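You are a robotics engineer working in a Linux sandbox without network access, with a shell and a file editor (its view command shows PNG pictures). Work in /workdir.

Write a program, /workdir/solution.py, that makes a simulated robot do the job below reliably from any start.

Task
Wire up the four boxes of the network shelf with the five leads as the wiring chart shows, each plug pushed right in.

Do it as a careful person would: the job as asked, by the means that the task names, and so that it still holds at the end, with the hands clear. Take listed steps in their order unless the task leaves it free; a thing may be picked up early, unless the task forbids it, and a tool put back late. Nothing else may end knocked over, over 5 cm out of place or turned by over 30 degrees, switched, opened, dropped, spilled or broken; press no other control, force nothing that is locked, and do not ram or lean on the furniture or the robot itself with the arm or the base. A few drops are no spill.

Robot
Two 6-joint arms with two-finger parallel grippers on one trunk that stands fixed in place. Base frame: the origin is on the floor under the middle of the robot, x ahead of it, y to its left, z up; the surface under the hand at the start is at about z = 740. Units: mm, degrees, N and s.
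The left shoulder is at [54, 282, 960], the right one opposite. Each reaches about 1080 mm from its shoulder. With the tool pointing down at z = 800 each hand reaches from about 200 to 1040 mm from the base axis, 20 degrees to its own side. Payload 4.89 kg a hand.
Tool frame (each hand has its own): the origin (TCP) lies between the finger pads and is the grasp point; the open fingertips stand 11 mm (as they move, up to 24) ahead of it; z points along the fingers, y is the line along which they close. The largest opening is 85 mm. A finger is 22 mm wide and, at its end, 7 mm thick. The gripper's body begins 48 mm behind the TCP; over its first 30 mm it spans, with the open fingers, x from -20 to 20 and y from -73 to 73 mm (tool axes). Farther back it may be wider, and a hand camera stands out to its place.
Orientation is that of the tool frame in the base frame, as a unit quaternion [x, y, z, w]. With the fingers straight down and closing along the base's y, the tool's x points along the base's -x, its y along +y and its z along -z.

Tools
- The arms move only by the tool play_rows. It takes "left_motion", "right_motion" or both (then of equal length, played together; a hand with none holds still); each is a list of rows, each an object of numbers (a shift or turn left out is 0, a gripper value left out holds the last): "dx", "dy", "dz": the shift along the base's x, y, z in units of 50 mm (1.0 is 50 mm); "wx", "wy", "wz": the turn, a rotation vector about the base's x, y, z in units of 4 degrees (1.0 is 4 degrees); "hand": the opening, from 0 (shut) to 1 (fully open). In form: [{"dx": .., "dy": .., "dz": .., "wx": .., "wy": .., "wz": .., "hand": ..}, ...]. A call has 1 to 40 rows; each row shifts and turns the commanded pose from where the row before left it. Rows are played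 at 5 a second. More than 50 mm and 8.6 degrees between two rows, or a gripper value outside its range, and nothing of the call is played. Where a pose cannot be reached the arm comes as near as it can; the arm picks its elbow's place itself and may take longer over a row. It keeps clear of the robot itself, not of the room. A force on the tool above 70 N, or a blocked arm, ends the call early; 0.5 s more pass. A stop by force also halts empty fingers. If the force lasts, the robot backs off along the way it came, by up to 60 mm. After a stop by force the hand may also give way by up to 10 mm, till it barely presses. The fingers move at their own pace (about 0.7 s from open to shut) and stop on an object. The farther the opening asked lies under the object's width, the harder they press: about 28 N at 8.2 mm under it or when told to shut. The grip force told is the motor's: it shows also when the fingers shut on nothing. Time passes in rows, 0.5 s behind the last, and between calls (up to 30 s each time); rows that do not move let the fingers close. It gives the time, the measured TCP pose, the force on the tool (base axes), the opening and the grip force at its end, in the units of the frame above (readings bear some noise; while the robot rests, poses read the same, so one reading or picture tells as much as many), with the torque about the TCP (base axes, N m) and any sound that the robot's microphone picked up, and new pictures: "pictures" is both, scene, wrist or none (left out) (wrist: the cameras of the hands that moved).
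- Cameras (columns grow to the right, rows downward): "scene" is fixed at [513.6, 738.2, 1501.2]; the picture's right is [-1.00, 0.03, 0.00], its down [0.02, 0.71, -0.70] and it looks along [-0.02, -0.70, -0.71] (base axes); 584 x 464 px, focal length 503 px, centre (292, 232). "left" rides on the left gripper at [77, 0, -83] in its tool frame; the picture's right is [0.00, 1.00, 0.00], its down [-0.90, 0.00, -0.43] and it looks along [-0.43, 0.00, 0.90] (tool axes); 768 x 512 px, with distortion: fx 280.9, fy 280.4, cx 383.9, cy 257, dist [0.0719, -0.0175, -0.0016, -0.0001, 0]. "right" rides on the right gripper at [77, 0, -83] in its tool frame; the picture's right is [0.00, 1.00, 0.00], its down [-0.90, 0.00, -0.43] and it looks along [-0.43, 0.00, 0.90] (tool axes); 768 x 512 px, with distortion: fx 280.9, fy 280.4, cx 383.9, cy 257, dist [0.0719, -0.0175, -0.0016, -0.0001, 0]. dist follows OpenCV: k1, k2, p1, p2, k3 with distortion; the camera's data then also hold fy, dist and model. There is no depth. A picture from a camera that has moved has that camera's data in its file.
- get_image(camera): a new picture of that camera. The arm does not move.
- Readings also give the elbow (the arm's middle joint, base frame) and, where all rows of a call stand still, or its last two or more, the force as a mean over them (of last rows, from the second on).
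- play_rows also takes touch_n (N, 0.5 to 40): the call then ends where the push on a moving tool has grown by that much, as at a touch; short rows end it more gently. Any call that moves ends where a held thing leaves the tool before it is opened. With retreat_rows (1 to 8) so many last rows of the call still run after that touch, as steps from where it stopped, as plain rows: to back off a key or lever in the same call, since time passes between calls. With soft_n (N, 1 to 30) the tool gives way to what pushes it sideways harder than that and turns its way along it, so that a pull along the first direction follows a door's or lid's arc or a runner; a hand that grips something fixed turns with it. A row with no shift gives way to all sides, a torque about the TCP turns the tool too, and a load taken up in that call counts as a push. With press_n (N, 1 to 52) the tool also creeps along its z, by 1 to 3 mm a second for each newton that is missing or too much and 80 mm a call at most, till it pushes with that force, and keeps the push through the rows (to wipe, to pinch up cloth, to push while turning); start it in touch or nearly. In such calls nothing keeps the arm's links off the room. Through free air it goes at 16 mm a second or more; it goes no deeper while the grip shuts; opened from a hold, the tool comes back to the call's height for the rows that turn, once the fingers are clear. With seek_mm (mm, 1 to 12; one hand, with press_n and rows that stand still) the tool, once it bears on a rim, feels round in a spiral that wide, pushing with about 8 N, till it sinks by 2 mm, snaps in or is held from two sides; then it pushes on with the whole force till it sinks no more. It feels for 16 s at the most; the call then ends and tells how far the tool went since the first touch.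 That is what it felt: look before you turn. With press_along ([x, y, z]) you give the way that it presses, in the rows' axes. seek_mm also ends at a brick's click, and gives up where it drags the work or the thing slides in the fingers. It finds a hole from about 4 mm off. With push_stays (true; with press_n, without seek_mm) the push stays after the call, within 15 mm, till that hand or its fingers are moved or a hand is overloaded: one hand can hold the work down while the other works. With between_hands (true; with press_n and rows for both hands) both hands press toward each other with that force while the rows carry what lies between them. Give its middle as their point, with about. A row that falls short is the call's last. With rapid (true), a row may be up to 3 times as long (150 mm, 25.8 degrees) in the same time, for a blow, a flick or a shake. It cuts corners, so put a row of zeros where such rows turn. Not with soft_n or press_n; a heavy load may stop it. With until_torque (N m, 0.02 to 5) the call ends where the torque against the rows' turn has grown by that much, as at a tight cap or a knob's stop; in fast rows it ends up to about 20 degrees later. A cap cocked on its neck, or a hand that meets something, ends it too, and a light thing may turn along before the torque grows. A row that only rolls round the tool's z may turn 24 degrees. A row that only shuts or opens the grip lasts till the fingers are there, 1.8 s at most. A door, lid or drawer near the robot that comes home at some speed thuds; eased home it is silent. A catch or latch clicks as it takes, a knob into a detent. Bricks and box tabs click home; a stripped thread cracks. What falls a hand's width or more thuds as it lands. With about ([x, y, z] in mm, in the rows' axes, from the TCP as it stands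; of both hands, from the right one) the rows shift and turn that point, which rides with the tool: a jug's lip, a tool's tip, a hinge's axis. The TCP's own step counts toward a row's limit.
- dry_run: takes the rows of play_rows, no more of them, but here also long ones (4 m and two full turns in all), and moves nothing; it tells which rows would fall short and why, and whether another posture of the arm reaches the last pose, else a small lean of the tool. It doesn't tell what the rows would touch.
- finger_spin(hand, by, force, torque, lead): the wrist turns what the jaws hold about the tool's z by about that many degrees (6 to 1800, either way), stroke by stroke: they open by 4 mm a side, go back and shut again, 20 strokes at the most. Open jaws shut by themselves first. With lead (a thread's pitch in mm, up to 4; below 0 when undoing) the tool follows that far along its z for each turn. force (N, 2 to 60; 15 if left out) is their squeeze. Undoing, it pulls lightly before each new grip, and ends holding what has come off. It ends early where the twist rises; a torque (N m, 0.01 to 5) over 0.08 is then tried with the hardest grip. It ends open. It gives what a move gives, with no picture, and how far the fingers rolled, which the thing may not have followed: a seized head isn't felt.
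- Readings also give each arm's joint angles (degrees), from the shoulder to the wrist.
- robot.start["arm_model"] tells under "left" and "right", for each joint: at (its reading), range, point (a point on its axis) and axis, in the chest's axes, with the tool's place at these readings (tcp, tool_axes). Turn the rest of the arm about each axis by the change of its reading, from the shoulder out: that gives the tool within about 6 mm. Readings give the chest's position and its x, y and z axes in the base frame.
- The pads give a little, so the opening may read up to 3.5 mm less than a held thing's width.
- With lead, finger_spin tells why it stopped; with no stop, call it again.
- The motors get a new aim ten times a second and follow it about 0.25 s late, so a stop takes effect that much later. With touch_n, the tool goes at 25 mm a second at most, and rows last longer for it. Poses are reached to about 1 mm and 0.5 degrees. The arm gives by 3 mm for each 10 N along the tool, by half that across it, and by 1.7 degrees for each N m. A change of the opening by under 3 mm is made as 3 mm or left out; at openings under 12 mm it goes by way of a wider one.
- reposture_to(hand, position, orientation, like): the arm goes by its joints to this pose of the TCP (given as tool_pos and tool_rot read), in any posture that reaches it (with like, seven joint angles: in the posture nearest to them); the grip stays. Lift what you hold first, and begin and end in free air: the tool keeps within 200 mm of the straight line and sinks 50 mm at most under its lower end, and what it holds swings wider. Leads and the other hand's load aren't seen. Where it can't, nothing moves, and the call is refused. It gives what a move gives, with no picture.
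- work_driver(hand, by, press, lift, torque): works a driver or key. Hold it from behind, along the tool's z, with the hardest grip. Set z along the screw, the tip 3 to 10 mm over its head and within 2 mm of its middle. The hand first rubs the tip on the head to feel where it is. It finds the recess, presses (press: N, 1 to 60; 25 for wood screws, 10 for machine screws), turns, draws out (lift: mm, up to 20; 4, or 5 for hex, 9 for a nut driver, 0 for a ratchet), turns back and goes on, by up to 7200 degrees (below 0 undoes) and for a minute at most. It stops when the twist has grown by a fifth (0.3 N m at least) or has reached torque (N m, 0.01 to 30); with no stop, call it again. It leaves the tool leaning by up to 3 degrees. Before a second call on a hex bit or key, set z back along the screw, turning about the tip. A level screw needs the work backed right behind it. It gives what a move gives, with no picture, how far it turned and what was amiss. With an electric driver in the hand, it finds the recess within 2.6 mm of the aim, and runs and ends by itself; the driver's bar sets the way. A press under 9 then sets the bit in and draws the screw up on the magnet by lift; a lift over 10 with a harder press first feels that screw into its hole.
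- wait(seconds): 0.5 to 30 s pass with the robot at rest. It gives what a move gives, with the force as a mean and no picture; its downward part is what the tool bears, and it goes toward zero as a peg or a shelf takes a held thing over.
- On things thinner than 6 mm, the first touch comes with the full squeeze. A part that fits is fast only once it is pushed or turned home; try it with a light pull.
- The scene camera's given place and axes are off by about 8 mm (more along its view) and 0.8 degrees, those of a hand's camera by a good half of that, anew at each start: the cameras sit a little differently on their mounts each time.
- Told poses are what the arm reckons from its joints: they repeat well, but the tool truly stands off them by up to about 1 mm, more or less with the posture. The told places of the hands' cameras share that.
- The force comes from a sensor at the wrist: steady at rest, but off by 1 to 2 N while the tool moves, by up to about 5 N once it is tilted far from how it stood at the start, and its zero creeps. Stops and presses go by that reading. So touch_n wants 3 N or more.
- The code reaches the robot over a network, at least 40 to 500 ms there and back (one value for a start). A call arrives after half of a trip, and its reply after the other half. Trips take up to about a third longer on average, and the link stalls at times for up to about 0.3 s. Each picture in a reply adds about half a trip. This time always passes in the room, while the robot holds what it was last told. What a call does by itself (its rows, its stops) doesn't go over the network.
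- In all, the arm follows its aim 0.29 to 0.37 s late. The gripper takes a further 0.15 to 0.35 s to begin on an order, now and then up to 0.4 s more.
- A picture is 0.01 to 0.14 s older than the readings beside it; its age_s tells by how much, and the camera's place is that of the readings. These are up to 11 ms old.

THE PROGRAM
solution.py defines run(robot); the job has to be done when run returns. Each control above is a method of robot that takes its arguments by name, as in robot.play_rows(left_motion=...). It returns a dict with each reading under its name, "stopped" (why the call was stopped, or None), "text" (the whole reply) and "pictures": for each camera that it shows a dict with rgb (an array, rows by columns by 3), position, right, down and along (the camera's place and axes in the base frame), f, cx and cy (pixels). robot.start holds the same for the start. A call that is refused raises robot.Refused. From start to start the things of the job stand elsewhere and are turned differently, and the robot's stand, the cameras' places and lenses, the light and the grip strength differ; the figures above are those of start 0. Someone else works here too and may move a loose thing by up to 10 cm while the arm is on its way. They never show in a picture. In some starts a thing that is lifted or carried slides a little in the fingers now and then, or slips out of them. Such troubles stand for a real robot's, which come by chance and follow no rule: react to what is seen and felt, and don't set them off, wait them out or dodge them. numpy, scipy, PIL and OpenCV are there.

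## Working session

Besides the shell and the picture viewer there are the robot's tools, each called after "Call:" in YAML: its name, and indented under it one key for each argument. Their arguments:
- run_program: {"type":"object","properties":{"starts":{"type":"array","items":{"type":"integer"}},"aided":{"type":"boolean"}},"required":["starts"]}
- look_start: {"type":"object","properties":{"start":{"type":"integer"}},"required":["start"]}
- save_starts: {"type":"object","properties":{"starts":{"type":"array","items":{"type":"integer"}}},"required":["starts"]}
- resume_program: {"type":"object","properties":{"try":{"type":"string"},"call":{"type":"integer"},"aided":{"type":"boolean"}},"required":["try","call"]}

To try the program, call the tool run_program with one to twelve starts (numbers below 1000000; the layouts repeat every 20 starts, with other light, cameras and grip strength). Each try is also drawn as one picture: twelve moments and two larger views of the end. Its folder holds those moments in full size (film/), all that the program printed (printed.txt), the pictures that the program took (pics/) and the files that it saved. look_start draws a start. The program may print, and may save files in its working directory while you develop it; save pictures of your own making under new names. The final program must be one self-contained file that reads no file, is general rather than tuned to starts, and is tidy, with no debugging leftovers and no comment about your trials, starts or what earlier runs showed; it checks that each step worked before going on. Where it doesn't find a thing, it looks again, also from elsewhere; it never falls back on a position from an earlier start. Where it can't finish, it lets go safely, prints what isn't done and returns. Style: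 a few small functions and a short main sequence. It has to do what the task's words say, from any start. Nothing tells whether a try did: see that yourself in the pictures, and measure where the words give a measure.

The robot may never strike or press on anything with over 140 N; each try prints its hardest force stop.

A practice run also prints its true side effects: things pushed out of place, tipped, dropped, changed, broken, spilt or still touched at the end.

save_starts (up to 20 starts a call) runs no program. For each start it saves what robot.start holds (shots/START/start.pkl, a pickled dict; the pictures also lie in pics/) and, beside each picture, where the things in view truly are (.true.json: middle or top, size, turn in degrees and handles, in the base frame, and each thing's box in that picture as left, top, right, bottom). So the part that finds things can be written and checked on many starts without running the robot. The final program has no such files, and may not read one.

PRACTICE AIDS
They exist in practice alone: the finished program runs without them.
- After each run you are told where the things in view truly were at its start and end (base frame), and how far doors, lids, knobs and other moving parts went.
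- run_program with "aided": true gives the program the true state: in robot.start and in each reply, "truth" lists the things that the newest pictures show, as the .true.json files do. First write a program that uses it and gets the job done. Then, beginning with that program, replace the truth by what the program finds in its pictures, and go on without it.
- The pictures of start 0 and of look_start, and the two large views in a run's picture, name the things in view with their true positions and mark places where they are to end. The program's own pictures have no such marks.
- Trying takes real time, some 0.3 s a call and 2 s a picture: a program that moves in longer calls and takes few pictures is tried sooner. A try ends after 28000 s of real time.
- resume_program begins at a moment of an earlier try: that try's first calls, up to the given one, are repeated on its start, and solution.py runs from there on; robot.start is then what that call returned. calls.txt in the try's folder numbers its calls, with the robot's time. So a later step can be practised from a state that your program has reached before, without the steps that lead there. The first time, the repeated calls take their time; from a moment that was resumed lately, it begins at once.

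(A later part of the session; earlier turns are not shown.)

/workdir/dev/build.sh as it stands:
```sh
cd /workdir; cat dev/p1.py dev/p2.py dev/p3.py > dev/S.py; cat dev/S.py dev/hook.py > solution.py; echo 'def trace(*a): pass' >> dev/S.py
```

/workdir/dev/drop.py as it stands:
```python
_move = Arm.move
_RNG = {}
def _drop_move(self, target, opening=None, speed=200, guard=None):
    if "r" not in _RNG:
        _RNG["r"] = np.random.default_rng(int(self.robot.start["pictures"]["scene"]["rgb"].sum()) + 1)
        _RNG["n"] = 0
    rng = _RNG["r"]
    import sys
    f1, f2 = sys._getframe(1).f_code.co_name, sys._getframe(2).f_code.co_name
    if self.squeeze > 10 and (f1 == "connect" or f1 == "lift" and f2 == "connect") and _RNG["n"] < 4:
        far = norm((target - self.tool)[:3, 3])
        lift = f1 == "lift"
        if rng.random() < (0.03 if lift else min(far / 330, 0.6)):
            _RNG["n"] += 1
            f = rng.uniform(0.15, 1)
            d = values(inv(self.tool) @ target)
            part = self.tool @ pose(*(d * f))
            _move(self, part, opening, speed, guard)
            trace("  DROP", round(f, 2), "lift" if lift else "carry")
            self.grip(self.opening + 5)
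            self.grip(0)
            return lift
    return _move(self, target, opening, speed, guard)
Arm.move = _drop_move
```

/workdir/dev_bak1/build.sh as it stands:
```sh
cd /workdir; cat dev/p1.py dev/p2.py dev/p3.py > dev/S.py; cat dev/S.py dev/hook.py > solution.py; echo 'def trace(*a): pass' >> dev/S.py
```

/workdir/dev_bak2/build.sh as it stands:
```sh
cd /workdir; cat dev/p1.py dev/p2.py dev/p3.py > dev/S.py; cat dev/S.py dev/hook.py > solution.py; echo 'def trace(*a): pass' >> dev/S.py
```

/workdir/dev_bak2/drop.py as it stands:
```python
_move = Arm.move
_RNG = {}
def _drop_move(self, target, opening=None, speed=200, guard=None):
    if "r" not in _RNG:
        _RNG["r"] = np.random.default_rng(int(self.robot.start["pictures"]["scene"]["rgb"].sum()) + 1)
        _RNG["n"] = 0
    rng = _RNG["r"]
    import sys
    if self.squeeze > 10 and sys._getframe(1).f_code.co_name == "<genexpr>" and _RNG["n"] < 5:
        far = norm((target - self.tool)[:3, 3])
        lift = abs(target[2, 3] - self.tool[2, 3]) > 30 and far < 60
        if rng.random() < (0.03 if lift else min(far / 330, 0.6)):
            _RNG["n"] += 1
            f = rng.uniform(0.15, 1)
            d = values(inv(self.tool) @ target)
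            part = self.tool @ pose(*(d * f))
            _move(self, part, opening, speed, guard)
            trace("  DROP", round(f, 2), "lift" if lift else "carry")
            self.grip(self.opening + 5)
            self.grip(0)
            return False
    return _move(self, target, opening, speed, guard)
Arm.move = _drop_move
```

Call:
run_program:
  starts: [5,6,7]
  aided: true

```text
start 5: the program ran to its end; ended at 841 s after 484 calls; force stops 0; side effects: none; picture: runs/016_start5/film.png
truly, at the start (base frame, mm): blue network lead middle [599.0, 167.0, 750.0]; blue network plug middle [705.0, 204.0, 754.0], turned -89.0 degrees; blue network plug middle [706.0, 132.0, 754.0], turned -89.0 degrees; yellow network lead middle [598.0, 307.0, 750.0]; yellow network plug middle [703.0, 344.0, 754.0], turned -89.0 degrees; yellow network plug middle [704.0, 272.0, 754.0], turned -89.0 degrees; green audio lead middle [602.0, 26.0, 750.0]; green audio plug middle [707.0, 64.0, 753.0], turned -89.0 degrees; green audio plug middle [708.0, -8.0, 753.0], turned -89.0 degrees; red video lead middle [605.0, -253.0, 750.0]; red video plug middle [709.0, -216.0, 753.0], turned -89.0 degrees; red video plug middle [710.0, -288.0, 753.0], turned -89.0 degrees; white usb lead middle [604.0, -114.0, 750.0]; white usb plug middle [707.0, -76.0, 752.0], turned -89.0 degrees; white usb plug middle [708.0, -148.0, 752.0], turned -89.0 degrees; black project board middle [698.0, 28.0, 751.0], turned -89.0 degrees
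truly, at the end (base frame, mm): blue network lead middle [656.0, 201.0, 766.0]; blue network plug middle [757.0, 271.0, 784.0], turned -89.0 degrees; blue network plug middle [759.0, 144.0, 784.0], turned -89.0 degrees; yellow network lead middle [659.0, 132.0, 768.0]; yellow network plug middle [758.0, 212.0, 784.0], turned -89.0 degrees; yellow network plug middle [760.0, 53.0, 784.0], turned -89.0 degrees; green audio lead middle [680.0, -80.0, 777.0]; green audio plug middle [765.0, -180.0, 784.0], turned -90.0 degrees; green audio plug middle [761.0, 18.0, 784.0], turned -88.0 degrees; red video lead middle [676.0, -136.0, 772.0]; red video plug middle [760.0, -17.0, 784.0], turned -88.0 degrees; red video plug middle [764.0, -251.0, 784.0], turned -90.0 degrees; white usb lead middle [665.0, -134.0, 766.0]; white usb plug middle [760.0, -53.0, 784.0], turned -89.0 degrees; white usb plug middle [763.0, -215.0, 784.0], turned -89.0 degrees
All ten plugs are home.

start 6: the program ran to its end; ended at 760 s after 366 calls; force stops 0; side effects: none; picture: runs/016_start6/film.png
truly, at the start (base frame, mm): blue network lead middle [404.0, 120.0, 750.0]; blue network plug middle [509.0, 156.0, 754.0], turned -90.0 degrees; blue network plug middle [509.0, 84.0, 754.0], turned -90.0 degrees; yellow network lead middle [404.0, 260.0, 750.0]; yellow network plug middle [509.0, 296.0, 754.0], turned -90.0 degrees; yellow network plug middle [509.0, 224.0, 754.0], turned -90.0 degrees; green audio lead middle [404.0, -21.0, 750.0]; green audio plug middle [510.0, 16.0, 753.0], turned -90.0 degrees; green audio plug middle [510.0, -56.0, 753.0], turned -90.0 degrees; red video lead middle [404.0, -300.0, 750.0]; red video plug middle [507.0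, -264.0, 753.0], turned -90.0 degrees; red video plug middle [507.0, -336.0, 753.0], turned -90.0 degrees; white usb lead middle [404.0, -161.0, 750.0]; white usb plug middle [507.0, -124.0, 752.0], turned -90.0 degrees; white usb plug middle [507.0, -196.0, 752.0], turned -90.0 degrees; teal t-shirt middle [708.0, 573.0, 784.0], its own corners (two of the hem, then the upper outer ends) [[700.0, 667.0, 743.0], [727.0, 563.0, 742.0], [579.0, 654.0, 752.0], [767.0, 642.0, 741.0]], the middle of its top edge [676.0, 463.0, 744.0], 12% lying open
truly, at the end (base frame, mm): blue network lead middle [459.0, 156.0, 766.0]; blue network plug middle [560.0, 223.0, 784.0], turned -90.0 degrees; blue network plug middle [560.0, 95.0, 784.0], turned -90.0 degrees; yellow network lead middle [461.0, 84.0, 768.0]; yellow network plug middle [561.0, 163.0, 784.0], turned -90.0 degrees; yellow network plug middle [561.0, 4.0, 784.0], turned -90.0 degrees; green audio lead middle [478.0, -128.0, 777.0]; green audio plug middle [561.0, -229.0, 784.0], turned -90.0 degrees; green audio plug middle [561.0, -31.0, 784.0], turned -89.0 degrees; red video lead middle [473.0, -183.0, 771.0]; red video plug middle [558.0, -66.0, 784.0], turned -90.0 degrees; red video plug middle [558.0, -300.0, 784.0], turned -91.0 degrees; white usb lead middle [463.0, -179.0, 765.0]; white usb plug middle [558.0, -102.0, 784.0], turned -90.0 degrees; white usb plug middle [559.0, -264.0, 784.0], turned -90.0 degrees; teal t-shirt middle [708.0, 573.0, 784.0], its own corners (two of the hem, then the upper outer ends) [[700.0, 667.0, 743.0], [727.0, 563.0, 742.0], [579.0, 654.0, 752.0], [767.0, 642.0, 741.0]], the middle of its top edge [676.0, 463.0, 744.0], 12% lying open
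All ten plugs are home.

start 7: the program ran to its end; ended at 680 s after 370 calls; force stops 0; side effects: none; picture: runs/016_start7/film.png
truly, at the start (base frame, mm): blue network lead middle [554.0, 120.0, 750.0]; blue network plug middle [659.0, 156.0, 754.0], turned -90.0 degrees; blue network plug middle [659.0, 84.0, 754.0], turned -90.0 degrees; yellow network lead middle [554.0, 260.0, 750.0]; yellow network plug middle [659.0, 296.0, 754.0], turned -90.0 degrees; yellow network plug middle [659.0, 224.0, 754.0], turned -90.0 degrees; green audio lead middle [554.0, -20.0, 750.0]; green audio plug middle [660.0, 16.0, 753.0], turned -90.0 degrees; green audio plug middle [660.0, -56.0, 753.0], turned -90.0 degrees; red video lead middle [554.0, -300.0, 750.0]; red video plug middle [658.0, -264.0, 753.0], turned -90.0 degrees; red video plug middle [658.0, -336.0, 753.0], turned -90.0 degrees; white usb lead middle [554.0, -160.0, 750.0]; white usb plug middle [658.0, -124.0, 752.0], turned -90.0 degrees; white usb plug middle [658.0, -196.0, 752.0], turned -90.0 degrees; black project board middle [650.0, -20.0, 751.0], turned -90.0 degrees
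truly, at the end (base frame, mm): blue network lead middle [609.0, 160.0, 765.0]; blue network plug middle [710.0, 223.0, 784.0], turned -90.0 degrees; blue network plug middle [711.0, 95.0, 783.0], turned -90.0 degrees; yellow network lead middle [612.0, 83.0, 767.0]; yellow network plug middle [711.0, 163.0, 784.0], turned -90.0 degrees; yellow network plug middle [712.0, 4.0, 784.0], turned -90.0 degrees; green audio lead middle [630.0, -129.0, 777.0]; green audio plug middle [713.0, -229.0, 784.0], turned -90.0 degrees; green audio plug middle [712.0, -31.0, 784.0], turned -89.0 degrees; red video lead middle [626.0, -184.0, 770.0]; red video plug middle [710.0, -67.0, 784.0], turned -89.0 degrees; red video plug middle [711.0, -300.0, 784.0], turned -90.0 degrees; white usb lead middle [615.0, -186.0, 765.0]; white usb plug middle [710.0, -102.0, 784.0], turned -90.0 degrees; white usb plug middle [711.0, -264.0, 784.0], turned -90.0 degrees
All ten plugs are home.
```

```bash
cd /workdir && python dev/short.py 016 | cut -c1-620
```

```text
== 016_start5
c83 p26 r white -105: at(-62,-103,-31 y0 p0 r0 0.94) grip15.9 [-2.4 0.1 1] a-5 b! FAULT out MINI PC USB 4.9 [8.2 -0.8 -0.6] ok
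c196 p46 l yellow 246: at(-63,246,-29 y0 p0 r0 0.84) grip14.8 [0.2 0.1 0.5] a-4 b! FAULT out MINI PC LAN 5.2 [8.3 1 -1.6] ok
c220 p50 l blue 178: at(-64,177,-29 y-1 p0 r0 0.90) grip15.1 [0.4 0.2 1.5] a-4 b! ~pop FAULT out DRIVE BOX LAN 6.7 [-0.3 1.2 -3.5] ok
c244 p54 l yellow 291: at(-69,289,-29 y59 p0 r0 0.91) grip14.8 [1.4 0 0] a-4 b! ok gaps [9.9, -0.5, -0.6] REDO DRIVE BOX LAN 10.4 grip0.0 gaps [2.0, -0.3, -0.1, 2.2] REDO MINI PC LAN 1.4 grip15.1 b1 REDO MINI PC USB 1.6 grip15.9 b1 gaps [11.0, -0.1, -0.3] REDO DRIVE BOX LAN 11.1 grip0.0 gaps [99.0, -0.3, -0.4] FREE
c374 p85 l blue 260: at(-26,242,-13 y7 p-25 r45 0.92) flat 0.65 grip15.7 [-0.8 0.4 4] a-11 [-1 0.6 5.5] a-11 [-0.6 0.7 6.5] a-12 [0 0 0] a-9 [-1 0.2 1.5] a-13 [-1.2 0.3 3] a-12 [-0.8 0.4 3.5] a-13 [-1 0.4 3.5] a-14 [-1 0.4 3.5] a-13 FAILED 14.8 None PUT(-80,266 r0)
c434 p98 l blue 266: at(-80,264,-28 y4 p-1 r1 0.93) flat 0.91 at(-78,264,-29 y4 p0 r0 0.90) grip14.8 [0.2 0 0] a-4 b! ok
== 016_start6
c129 p35 r white -176: at(-60,-176,-31 y-1 p0 r0 0.92) grip16.0 [-3 0.2 2] a-2 b! FAULT out DESK SWITCH USB B 5.4 [0.7 0.4 -4.9] ok
c154 p39 r green 39: at(-62,38,-30 y-4 p0 r0 0.93) grip10.8 ~pop [-1.2 0 0] a-4 b! FAULT out DESK SWITCH AUDIO 4.3 [7.7 -1.4 -1] ok
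c247 p55 l yellow 298: at(-65,297,-29 y58 p0 r0 0.91) grip15.2 [1.6 0.5 4.5] a-2 b! FAULT out NETWORK SWITCH 1 4.0 [7.3 0 -10.5] ok gaps [-0.3, -0.2, 3.5] REDO NETWORK SWITCH 1 3.7 grip15.2 ~pop [0.2 0.1 1] a-4 b! gaps [1.5, 0.0, 99.0] FREE REDO DESK SWITCH AUDIO 0.9 grip10.8 b1
c317 p69 r white -247: at(-34,-244,-29 y-17 p0 r-48 0.90) flat 0.85 grip16.0 [0.2 0.2 2] a-4 b! ok
== 016_start7
c37 p18 r green -36: at(-62,-35,-30 y0 p0 r0 0.92) grip10.8 [-0.2 0 -0.5] a-4 b! FAULT out MINI PC AUDIO 5.3 [2.4 7.2 0.5] ok
c85 p26 r white -105: at(-60,-103,-31 y0 p0 r0 0.93) grip16.0 [-3 0.2 2] a-3 b! ~pop FAULT out MINI PC USB 6.2 [-1.5 0.7 -1.1] ok
c177 p42 l blue 106: at(-64,104,-29 y0 p0 r0 0.93) grip15.2 [0.4 0.1 1] a-2 b! FAULT out NETWORK SWITCH 3 5.9 [9 -1.2 -2.6] ok
c247 p54 l yellow 300: at(-64,298,-29 y59 p0 r0 0.92) grip15.2 [-0.2 0.8 7.5] a-2 b! ok gaps [3.7, -0.1, -0.1] REDO NETWORK SWITCH 3 3.8 grip15.2 ~pop [0.6 0.2 1.5] a-5 b! gaps [-0.1, 5.2, -0.2, 99.0] FREE REDO MINI PC AUDIO 5.3 grip10.8 ~pop [-2.2 0.2 -2.5] a-5 b!
c319 p69 r white -87: at(-25,-85,-26 y8 p-8 r78 0.82) flat 0.81 at(-20,-84,-31 y10 p0 r0 0.88) grip16.0 [-3.2 0 0] a-3 b! ok
```

```bash
cd /workdir && sh dev/build.sh; cat dev/drop.py >> solution.py; python -c "import solution"; rm -f log.txt
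```

```text
(no output)
```

Call:
run_program:
  starts: [8,9,11,12,13,14]
  aided: true

```text
start 8: the program ran to its end; ended at 1617 s after 734 calls; force stops 0; side effects: none; picture: runs/017_start8/film.png
truly, at the start (base frame, mm): blue network lead middle [554.0, 170.0, 750.0]; blue network plug middle [659.0, 206.0, 754.0], turned -90.0 degrees; blue network plug middle [659.0, 134.0, 754.0], turned -90.0 degrees; yellow network lead middle [554.0, 310.0, 750.0]; yellow network plug middle [659.0, 346.0, 754.0], turned -90.0 degrees; yellow network plug middle [659.0, 274.0, 754.0], turned -90.0 degrees; green audio lead middle [554.0, 29.0, 750.0]; green audio plug middle [660.0, 66.0, 753.0], turned -90.0 degrees; green audio plug middle [660.0, -6.0, 753.0], turned -90.0 degrees; red video lead middle [554.0, -250.0, 750.0]; red video plug middle [657.0, -214.0, 753.0], turned -90.0 degrees; red video plug middle [657.0, -286.0, 753.0], turned -90.0 degrees; white usb lead middle [554.0, -111.0, 750.0]; white usb plug middle [657.0, -74.0, 752.0], turned -90.0 degrees; white usb plug middle [657.0, -146.0, 752.0], turned -90.0 degrees; black project board middle [650.0, 30.0, 751.0], turned -90.0 degrees
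truly, at the end (base frame, mm): blue network lead middle [657.0, 196.0, 783.0]; blue network plug middle [714.0, 273.0, 784.0], turned -90.0 degrees; blue network plug middle [714.0, 145.0, 784.0], turned -90.0 degrees; yellow network lead middle [623.0, 148.0, 776.0]; yellow network plug middle [714.0, 213.0, 784.0], turned -90.0 degrees; yellow network plug middle [714.0, 54.0, 784.0], turned -91.0 degrees; green audio lead middle [632.0, -78.0, 777.0]; green audio plug middle [715.0, -179.0, 784.0], turned -91.0 degrees; green audio plug middle [715.0, 19.0, 784.0], turned -89.0 degrees; red video lead middle [638.0, -133.0, 774.0]; red video plug middle [712.0, -250.0, 784.0], turned -91.0 degrees; red video plug middle [712.0, -16.0, 784.0], turned -89.0 degrees; white usb lead middle [616.0, -131.0, 765.0]; white usb plug middle [712.0, -52.0, 784.0], turned -89.0 degrees; white usb plug middle [712.0, -214.0, 783.0], turned -90.0 degrees
All ten plugs are home.

start 9: the program ran to its end; ended at 759 s after 378 calls; force stops 0; side effects: none; picture: runs/017_start9/film.png
truly, at the start (base frame, mm): blue network lead middle [465.0, 167.0, 750.0]; blue network plug middle [570.0, 204.0, 754.0], turned -90.0 degrees; blue network plug middle [571.0, 132.0, 754.0], turned -90.0 degrees; yellow network lead middle [464.0, 307.0, 750.0]; yellow network plug middle [570.0, 344.0, 754.0], turned -90.0 degrees; yellow network plug middle [570.0, 272.0, 754.0], turned -90.0 degrees; green audio lead middle [465.0, 27.0, 750.0]; green audio plug middle [572.0, 64.0, 753.0], turned -90.0 degrees; green audio plug middle [572.0, -8.0, 753.0], turned -90.0 degrees; red video lead middle [467.0, -252.0, 750.0]; red video plug middle [570.0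, -216.0, 753.0], turned -90.0 degrees; red video plug middle [571.0, -288.0, 753.0], turned -90.0 degrees; white usb lead middle [466.0, -113.0, 750.0]; white usb plug middle [570.0, -76.0, 752.0], turned -90.0 degrees; white usb plug middle [570.0, -148.0, 752.0], turned -90.0 degrees; network shelf middle [687.0, 28.0, 798.0], turned -90.0 degrees
truly, at the end (base frame, mm): blue network lead middle [520.0, 203.0, 766.0]; blue network plug middle [622.0, 271.0, 784.0], turned -90.0 degrees; blue network plug middle [622.0, 143.0, 784.0], turned -90.0 degrees; yellow network lead middle [523.0, 131.0, 768.0]; yellow network plug middle [622.0, 211.0, 784.0], turned -90.0 degrees; yellow network plug middle [623.0, 52.0, 784.0], turned -90.0 degrees; green audio lead middle [539.0, -81.0, 777.0]; green audio plug middle [625.0, -181.0, 784.0], turned -90.0 degrees; green audio plug middle [624.0, 17.0, 784.0], turned -89.0 degrees; red video lead middle [537.0, -136.0, 772.0]; red video plug middle [621.0, -18.0, 784.0], turned -89.0 degrees; red video plug middle [623.0, -252.0, 784.0], turned -90.0 degrees; white usb lead middle [526.0, -133.0, 766.0]; white usb plug middle [622.0, -54.0, 784.0], turned -90.0 degrees; white usb plug middle [623.0, -216.0, 784.0], turned -90.0 degrees; teal t-shirt middle [758.0, 623.0, 784.0], its own corners (two of the hem, then the upper outer ends) [[750.0, 717.0, 743.0], [777.0, 613.0, 742.0], [629.0, 704.0, 752.0], [817.0, 692.0, 741.0]], the middle of its top edge [726.0, 513.0, 744.0], 12% lying open
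All ten plugs are home.

start 11: the program ran to its end; ended at 634 s after 337 calls; force stops 0; side effects: none; picture: runs/017_start11/film.png
truly, at the start (base frame, mm): blue network lead middle [554.0, 220.0, 750.0]; blue network plug middle [659.0, 256.0, 754.0], turned -90.0 degrees; blue network plug middle [659.0, 184.0, 754.0], turned -90.0 degrees; yellow network lead middle [554.0, 360.0, 750.0]; yellow network plug middle [659.0, 396.0, 754.0], turned -90.0 degrees; yellow network plug middle [659.0, 324.0, 754.0], turned -90.0 degrees; green audio lead middle [554.0, 79.0, 750.0]; green audio plug middle [660.0, 116.0, 753.0], turned -90.0 degrees; green audio plug middle [660.0, 44.0, 753.0], turned -90.0 degrees; red video lead middle [554.0, -200.0, 750.0]; red video plug middle [657.0, -164.0, 753.0], turned -90.0 degrees; red video plug middle [657.0, -236.0, 753.0], turned -90.0 degrees; white usb lead middle [554.0, -61.0, 750.0]; white usb plug middle [657.0, -24.0, 752.0], turned -90.0 degrees; white usb plug middle [657.0, -96.0, 752.0], turned -90.0 degrees; black project board middle [650.0, 80.0, 751.0], turned -90.0 degrees
truly, at the end (base frame, mm): blue network lead middle [609.0, 254.0, 765.0]; blue network plug middle [710.0, 323.0, 784.0], turned -90.0 degrees; blue network plug middle [711.0, 195.0, 784.0], turned -90.0 degrees; yellow network lead middle [611.0, 183.0, 768.0]; yellow network plug middle [711.0, 263.0, 784.0], turned -90.0 degrees; yellow network plug middle [711.0, 104.0, 784.0], turned -90.0 degrees; green audio lead middle [629.0, -28.0, 777.0]; green audio plug middle [712.0, -129.0, 784.0], turned -91.0 degrees; green audio plug middle [712.0, 69.0, 784.0], turned -89.0 degrees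; red video lead middle [624.0, -84.0, 771.0]; red video plug middle [709.0, 33.0, 784.0], turned -89.0 degrees; red video plug middle [710.0, -200.0, 784.0], turned -90.0 degrees; white usb lead middle [613.0, -81.0, 765.0]; white usb plug middle [709.0, -2.0, 783.0], turned -89.0 degrees; white usb plug middle [710.0, -164.0, 784.0], turned -90.0 degrees
All ten plugs are home.

start 12: the program ran to its end; ended at 697 s after 380 calls; force stops 0; side effects: none; picture: runs/017_start12/film.png
truly, at the start (base frame, mm): blue network lead middle [454.0, 70.0, 750.0]; blue network plug middle [559.0, 106.0, 754.0], turned -90.0 degrees; blue network plug middle [559.0, 34.0, 754.0], turned -90.0 degrees; yellow network lead middle [454.0, 210.0, 750.0]; yellow network plug middle [559.0, 246.0, 754.0], turned -90.0 degrees; yellow network plug middle [559.0, 174.0, 754.0], turned -90.0 degrees; green audio lead middle [454.0, -71.0, 750.0]; green audio plug middle [560.0, -34.0, 753.0], turned -90.0 degrees; green audio plug middle [560.0, -106.0, 753.0], turned -90.0 degrees; red video lead middle [454.0, -350.0, 750.0]; red video plug middle [557.0, -314.0, 753.0], turned -90.0 degrees; red video plug middle [557.0, -386.0, 753.0], turned -90.0 degrees; white usb lead middle [454.0, -211.0, 750.0]; white usb plug middle [557.0, -174.0, 752.0], turned -90.0 degrees; white usb plug middle [557.0, -246.0, 752.0], turned -90.0 degrees; network shelf middle [675.0, -70.0, 798.0], turned -90.0 degrees
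truly, at the end (base frame, mm): blue network lead middle [510.0, 105.0, 766.0]; blue network plug middle [612.0, 173.0, 784.0], turned -90.0 degrees; blue network plug middle [612.0, 44.0, 784.0], turned -90.0 degrees; yellow network lead middle [513.0, 33.0, 768.0]; yellow network plug middle [612.0, 112.0, 784.0], turned -90.0 degrees; yellow network plug middle [612.0, -46.0, 784.0], turned -90.0 degrees; green audio lead middle [530.0, -178.0, 777.0]; green audio plug middle [614.0, -279.0, 784.0], turned -90.0 degrees; green audio plug middle [613.0, -82.0, 784.0], turned -89.0 degrees; red video lead middle [536.0, -233.0, 776.0]; red video plug middle [612.0, -350.0, 784.0], turned -90.0 degrees; red video plug middle [611.0, -116.0, 784.0], turned -89.0 degrees; white usb lead middle [515.0, -229.0, 765.0]; white usb plug middle [611.0, -152.0, 784.0], turned -90.0 degrees; white usb plug middle [611.0, -314.0, 784.0], turned -90.0 degrees; teal t-shirt middle [758.0, 523.0, 784.0], its own corners (two of the hem, then the upper outer ends) [[750.0, 617.0, 743.0], [777.0, 513.0, 742.0], [629.0, 604.0, 752.0], [817.0, 592.0, 741.0]], the middle of its top edge [726.0, 413.0, 744.0], 12% lying open
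All ten plugs are home.

start 13: the program ran to its end; ended at 680 s after 333 calls; force stops 0; side effects: none; picture: runs/017_start13/film.png
truly, at the start (base frame, mm): blue network lead middle [493.0, 167.0, 750.0]; blue network plug middle [598.0, 205.0, 754.0], turned -89.0 degrees; blue network plug middle [600.0, 133.0, 754.0], turned -89.0 degrees; yellow network lead middle [491.0, 307.0, 750.0]; yellow network plug middle [596.0, 345.0, 754.0], turned -89.0 degrees; yellow network plug middle [597.0, 273.0, 754.0], turned -89.0 degrees; green audio lead middle [496.0, 26.0, 750.0]; green audio plug middle [601.0, 65.0, 753.0], turned -89.0 degrees; green audio plug middle [603.0, -7.0, 753.0], turned -89.0 degrees; red video lead middle [501.0, -253.0, 750.0]; red video plug middle [604.0, -215.0, 753.0], turned -89.0 degrees; red video plug middle [605.0, -287.0, 753.0], turned -89.0 degrees; white usb lead middle [498.0, -114.0, 750.0]; white usb plug middle [601.0, -75.0, 752.0], turned -89.0 degrees; white usb plug middle [603.0, -147.0, 752.0], turned -89.0 degrees; black project board middle [592.0, 28.0, 751.0], turned -89.0 degrees
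truly, at the end (base frame, mm): blue network lead middle [548.0, 202.0, 766.0]; blue network plug middle [648.0, 272.0, 784.0], turned -89.0 degrees; blue network plug middle [651.0, 144.0, 784.0], turned -89.0 degrees; yellow network lead middle [552.0, 131.0, 768.0]; yellow network plug middle [649.0, 212.0, 784.0], turned -89.0 degrees; yellow network plug middle [653.0, 53.0, 784.0], turned -89.0 degrees; green audio lead middle [570.0, -82.0, 778.0]; green audio plug middle [659.0, -180.0, 784.0], turned -89.0 degrees; green audio plug middle [654.0, 18.0, 784.0], turned -88.0 degrees; red video lead middle [570.0, -136.0, 771.0]; red video plug middle [653.0, -17.0, 784.0], turned -88.0 degrees; red video plug middle [658.0, -250.0, 784.0], turned -89.0 degrees; white usb lead middle [559.0, -132.0, 766.0]; white usb plug middle [654.0, -53.0, 784.0], turned -89.0 degrees; white usb plug middle [657.0, -215.0, 784.0], turned -89.0 degrees
All ten plugs are home.

start 14: the program ran to its end; ended at 693 s after 415 calls; force stops 0; side effects: none; picture: runs/017_start14/film.png
truly, at the start (base frame, mm): blue network lead middle [404.0, 170.0, 750.0]; blue network plug middle [509.0, 206.0, 754.0], turned -90.0 degrees; blue network plug middle [509.0, 134.0, 754.0], turned -90.0 degrees; yellow network lead middle [404.0, 310.0, 750.0]; yellow network plug middle [509.0, 346.0, 754.0], turned -90.0 degrees; yellow network plug middle [509.0, 274.0, 754.0], turned -90.0 degrees; green audio lead middle [404.0, 29.0, 750.0]; green audio plug middle [510.0, 66.0, 753.0], turned -90.0 degrees; green audio plug middle [510.0, -6.0, 753.0], turned -90.0 degrees; red video lead middle [404.0, -250.0, 750.0]; red video plug middle [507.0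, -214.0, 753.0], turned -90.0 degrees; red video plug middle [507.0, -286.0, 753.0], turned -90.0 degrees; white usb lead middle [404.0, -111.0, 750.0]; white usb plug middle [507.0, -74.0, 752.0], turned -90.0 degrees; white usb plug middle [507.0, -146.0, 752.0], turned -90.0 degrees; network shelf middle [625.0, 30.0, 798.0], turned -90.0 degrees
truly, at the end (base frame, mm): blue network lead middle [460.0, 204.0, 766.0]; blue network plug middle [561.0, 272.0, 784.0], turned -90.0 degrees; blue network plug middle [562.0, 144.0, 784.0], turned -90.0 degrees; yellow network lead middle [462.0, 133.0, 768.0]; yellow network plug middle [561.0, 212.0, 784.0], turned -90.0 degrees; yellow network plug middle [562.0, 54.0, 784.0], turned -90.0 degrees; green audio lead middle [481.0, -79.0, 777.0]; green audio plug middle [564.0, -179.0, 784.0], turned -90.0 degrees; green audio plug middle [563.0, 18.0, 784.0], turned -89.0 degrees; red video lead middle [476.0, -135.0, 771.0]; red video plug middle [561.0, -17.0, 784.0], turned -89.0 degrees; red video plug middle [562.0, -251.0, 784.0], turned -90.0 degrees; white usb lead middle [465.0, -133.0, 765.0]; white usb plug middle [561.0, -53.0, 784.0], turned -90.0 degrees; white usb plug middle [562.0, -215.0, 784.0], turned -90.0 degrees; teal t-shirt middle [708.0, 623.0, 784.0], its own corners (two of the hem, then the upper outer ends) [[700.0, 717.0, 743.0], [727.0, 613.0, 742.0], [579.0, 704.0, 752.0], [767.0, 692.0, 741.0]], the middle of its top edge [676.0, 513.0, 744.0], 12% lying open
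All ten plugs are home.
```

```bash
cd /workdir && python dev/short.py 017 | cut -c1-420
```

```text
== 017_start11
c104 p30 r red -244: DROP 0.66
c124 p33 l red -109: at(-46,-108,-30 y31 p-2 r2 0.94) flat 0.93 at(-46,-108,-30 y31 p0 r0 0.93) grip20.0 [1 0.2 1.5] a-3 b! ok
c219 p51 l yellow 246: DROP 0.44
c238 p54 l yellow 152: at(-52,150,-26 y-13 p-4 r6 0.90) flat 0.87 at(-49,149,-29 y-12 p0 r0 0.83) B11 grip14.8 z5.7 [-2.6 0.1 1] a-3 b! ok
== 017_start12
c128 p34 r white -177: DROP 0.44
c147 p37 r white -204: at(-45,-201,-31 y-20 p1 r13 0.89) flat 0.88 at(-42,-203,-31 y-21 p0 r0 0.92) grip16.1 DROP 0.2 carry FAILED 0.0 None AGAIN
c172 p43 r white -212: at(-38,-207,-35 y-19 p22 r12 0.84) flat 0.88 at(-35,-210,-31 y-25 p0 r0 0.92) grip16.1 [-3.4 0.2 2] a-3 b! ok
c244 p57 l yellow 246: DROP 0.32
c263 p60 l yellow 187: at(-41,178,-14 y-13 p-3 r5 0.92) flat 0.67 grip15.2 DROP 0.17 carry FAILED 0.0 None
c284 p64 l yellow 158: at(-40,156,-27 y-14 p1 r5 0.90) flat 0.88 at(-39,155,-29 y-15 p0 r0 0.91) grip14.9 z9.6 [-0 0.1 0.5] a-4 b! ok
== 017_start13
c60 p22 r red -317: at(-63,-316,-30 y0 p0 r0 0.93) grip20.1 z1.1 [0.4 0.1 0.5] a-3 b! ok
c128 p34 r white -177: DROP 0.8
c147 p37 r white -239: at(-47,-233,-34 y-20 p25 r14 0.84) flat 0.87 at(-44,-237,-31 y-28 p0 r0 0.92) grip16.0 [-4 0.2 1.5] a-3 b! ok
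c173 p43 r green 39: DROP 0.92
c192 p46 r green -154: at(-53,-153,-28 y-43 p10 r70 0.90) flat 0.87 at(-52,-154,-30 y-43 p0 r0 0.92) grip10.9 [0.4 0.7 6.5] a-3 b! ok
== 017_start14
c105 p30 r red -243: DROP 0.93
c124 p33 r red -58: at(-64,-57,-24 y51 p28 r-1 0.95) flat 0.76 grip20.4 [1.1 0.8 -13.5] a-4 b! ok
c215 p50 l yellow 247: DROP 0.45
c234 p53 l yellow 148: at(-53,146,-27 y-15 p-3 r7 0.90) flat 0.87 at(-52,146,-29 y-14 p0 r0 0.86) B11 grip15.1 z1.3 [-1 0.1 0.5] a-2 b! ok
c264 p59 l blue 179: DROP 0.33
c283 p62 l blue 204: at(-49,202,-27 y16 p-1 r-58 0.93) flat 0.9 at(-49,202,-29 y15 p0 r0 0.92) grip15.1 DROP 0.99 lift FAILED 0.0 None
c307 p67 l blue 199: at(-36,198,-28 y16 p-2 r1 0.94) flat 0.9 at(-35,198,-29 y15 p0 r0 0.92) grip14.8 [-0.2 0.1 1] a-3 b! ok
c334 p73 l yellow 295: at(-65,296,-29 y56 p0 r0 0.90) grip14.8 [-0.2 0.2 1.5] a-3 b! ok REDO MINI PC USB 0.9 grip16.0 b0
== 017_start8
c37 p18 r red -245: DROP 0.9
c57 p21 r red -271: at(-58,-269,-29 y-12 p-1 r8 0.95) flat 0.93 at(-57,-270,-30 y-12 p0 r0 0.95) grip19.9 [-0 0.1 0.5] a-3 b! ok
c107 p31 r white -104: at(-60,-103,-31 y0 p0 r0 0.93) grip16.0 [-5.4 0.4 -6] a-9 [-5.6 0.4 -6] a-5 b! ok
c133 p36 r red -317: DROP 0.84
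c152 p39 r red -139: at(-59,-137,-28 y49 p5 r0 0.95) flat 0.88 grip19.9 [1.6 0.1 1] a-1 b! ok
c244 p56 l yellow 246: DROP 0.52
c263 p59 l yellow 130: at(-55,128,-28 y-19 p0 r9 0.90) flat 0.88 at(-55,128,-29 y-20 p0 r0 0.88) grip16.0 z2.8 FAILED 16.0 None PUT(-80,86 r0) SNAG
c286 p64 l yellow 135: at(-62,134,-28 y-19 p1 r7 0.89) flat 0.88 at(-60,133,-29 y-21 p0 r0 0.88) grip15.7 z2.2 SNAG FAILED 16.5 stopped in row 2 (left PUT(-80,86 r0)
c312 p69 l yellow 106: at(-71,104,-29 y-23 p6 r7 0.91) flat 0.87 at(-70,103,-29 y-24 p0 r0 0.91) grip15.1 SNAG ~pop FAILED 15.7 stopped in row 5 (left PUT(-120,98 r0)
c338 p74 l yellow 69: at(-90,68,-28 y-21 p6 r7 0.92) flat 0.88 at(-88,67,-29 y-22 p0 r0 0.90) grip14.8 [-1.2 0.3 2.5] a-4 b! ok
c364 p80 l yellow 298: at(-63,297,-29 y60 p0 r0 0.92) grip14.8 [-0.2 0.1 1] a-11 [-0 0.1 1] a-4 b! ok
c391 p85 l blue 111: at(-58,112,-29 y107 p0 r0 0.90) grip13.2 FAILED 13.2 None PUT(-80,74 r55)
c410 p88 l blue 165: at(-65,163,-24 y48 p-14 r79 0.84) flat 0.87 at(-63,165,-29 y49 p0 r0 0.92) STOP stopped in row 1 (left hand): the thing left the tool; the c grip15.7 z2.3 SNAG FAILED 15.7 stopped in row 2 (left PUT(-80,150 r0)
c435 p93 l blue 159: at(-75,157,-24 y35 p-12 r81 0.83) flat 0.86 at(-74,158,-29 y37 p0 r0 0.92) grip15.1 FAILED 14.8 stopped in row 6 (left PUT(-80,140 r0) ~pop
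c460 p98 l blue 143: at(-76,142,-28 y-25 p9 r1 0.92) flat 0.92 at(-75,141,-29 y-27 p0 r0 0.92) grip14.8 [0.6 0.1 -1] a-4 b! ok gaps [99.0, -0.5, 99.0] FREEFREE REDO MINI PC LAN 0.7 grip15.1 b0
c520 p113 l blue 82: at(-63,80,-25 y-48 p22 r-70 0.81) flat 0.8 at(-62,76,-29 y-52 p0 r0 0.90) grip13.2 FAILED 13.2 None PUT(-88,76 r-55)
c543 p118 l blue 72: at(-100,70,-14 y-79 p33 r72 0.90) flat 0.61 grip15.1 [1.6 0.1 -1.5] a-16 [1.4 0.1 -1.5] a-14 [2.2 0.2 -2.5] a-16 [0 0 0] a-12 [2 0.2 -3] a-16 [2.6 0.2 -3.5] a-16 [1.8 0.2 -3] a-10 [2.8 0.3 -4.5] a-8 b! ok
c595 p130 l yellow 269: at(-47,266,-29 y35 p0 r0 0.89) B28 grip15.1 DROP 0.48 carry FAILED 0.0 None
c616 p133 l yellow 226: at(-54,222,-25 y22 p-14 r4 0.88) flat 0.81 grip15.1 SNAG [1.6 0 0] a-4 b! ok gaps [-0.8, 1.3, 0.0] REDO DRIVE BOX LAN 1.3 grip15.1 b1 gaps [-0.4, -0.3, 1.4] REDO NETWORK SWITCH 1 1.7 grip15.1 b-0
== 017_start9
c82 p26 r white -105: DROP 0.36
c101 p29 r white -97: at(-58,-96,-30 y1 p2 r12 0.89) flat 0.85 at(-56,-97,-31 y0 p0 r0 0.94) grip16.1 [-2.8 0.2 2] a-3 b! ok
c128 p35 r red -244: DROP 0.38
c147 p38 r red -148: at(-51,-147,-28 y23 p0 r7 0.95) flat 0.9 at(-50,-147,-30 y23 p0 r0 0.92) grip20.0 z7.1 [-0.4 0.3 3] a-3 b! ok
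c196 p48 r green 38: DROP 0.45
c215 p51 r green -75: at(-57,-68,2 y-42 p2 r-43 0.91) flat 0.68 grip10.3 [0.7 0.6 -10.5] a-4 b! ok
c262 p60 l yellow 246: DROP 0.31
c281 p63 l yellow 185: at(-52,177,-14 y-13 p-4 r5 0.91) flat 0.67 grip15.2 [-2 0.8 7] a-10 [-1.6 0.8 7] a-5 b! ok
```

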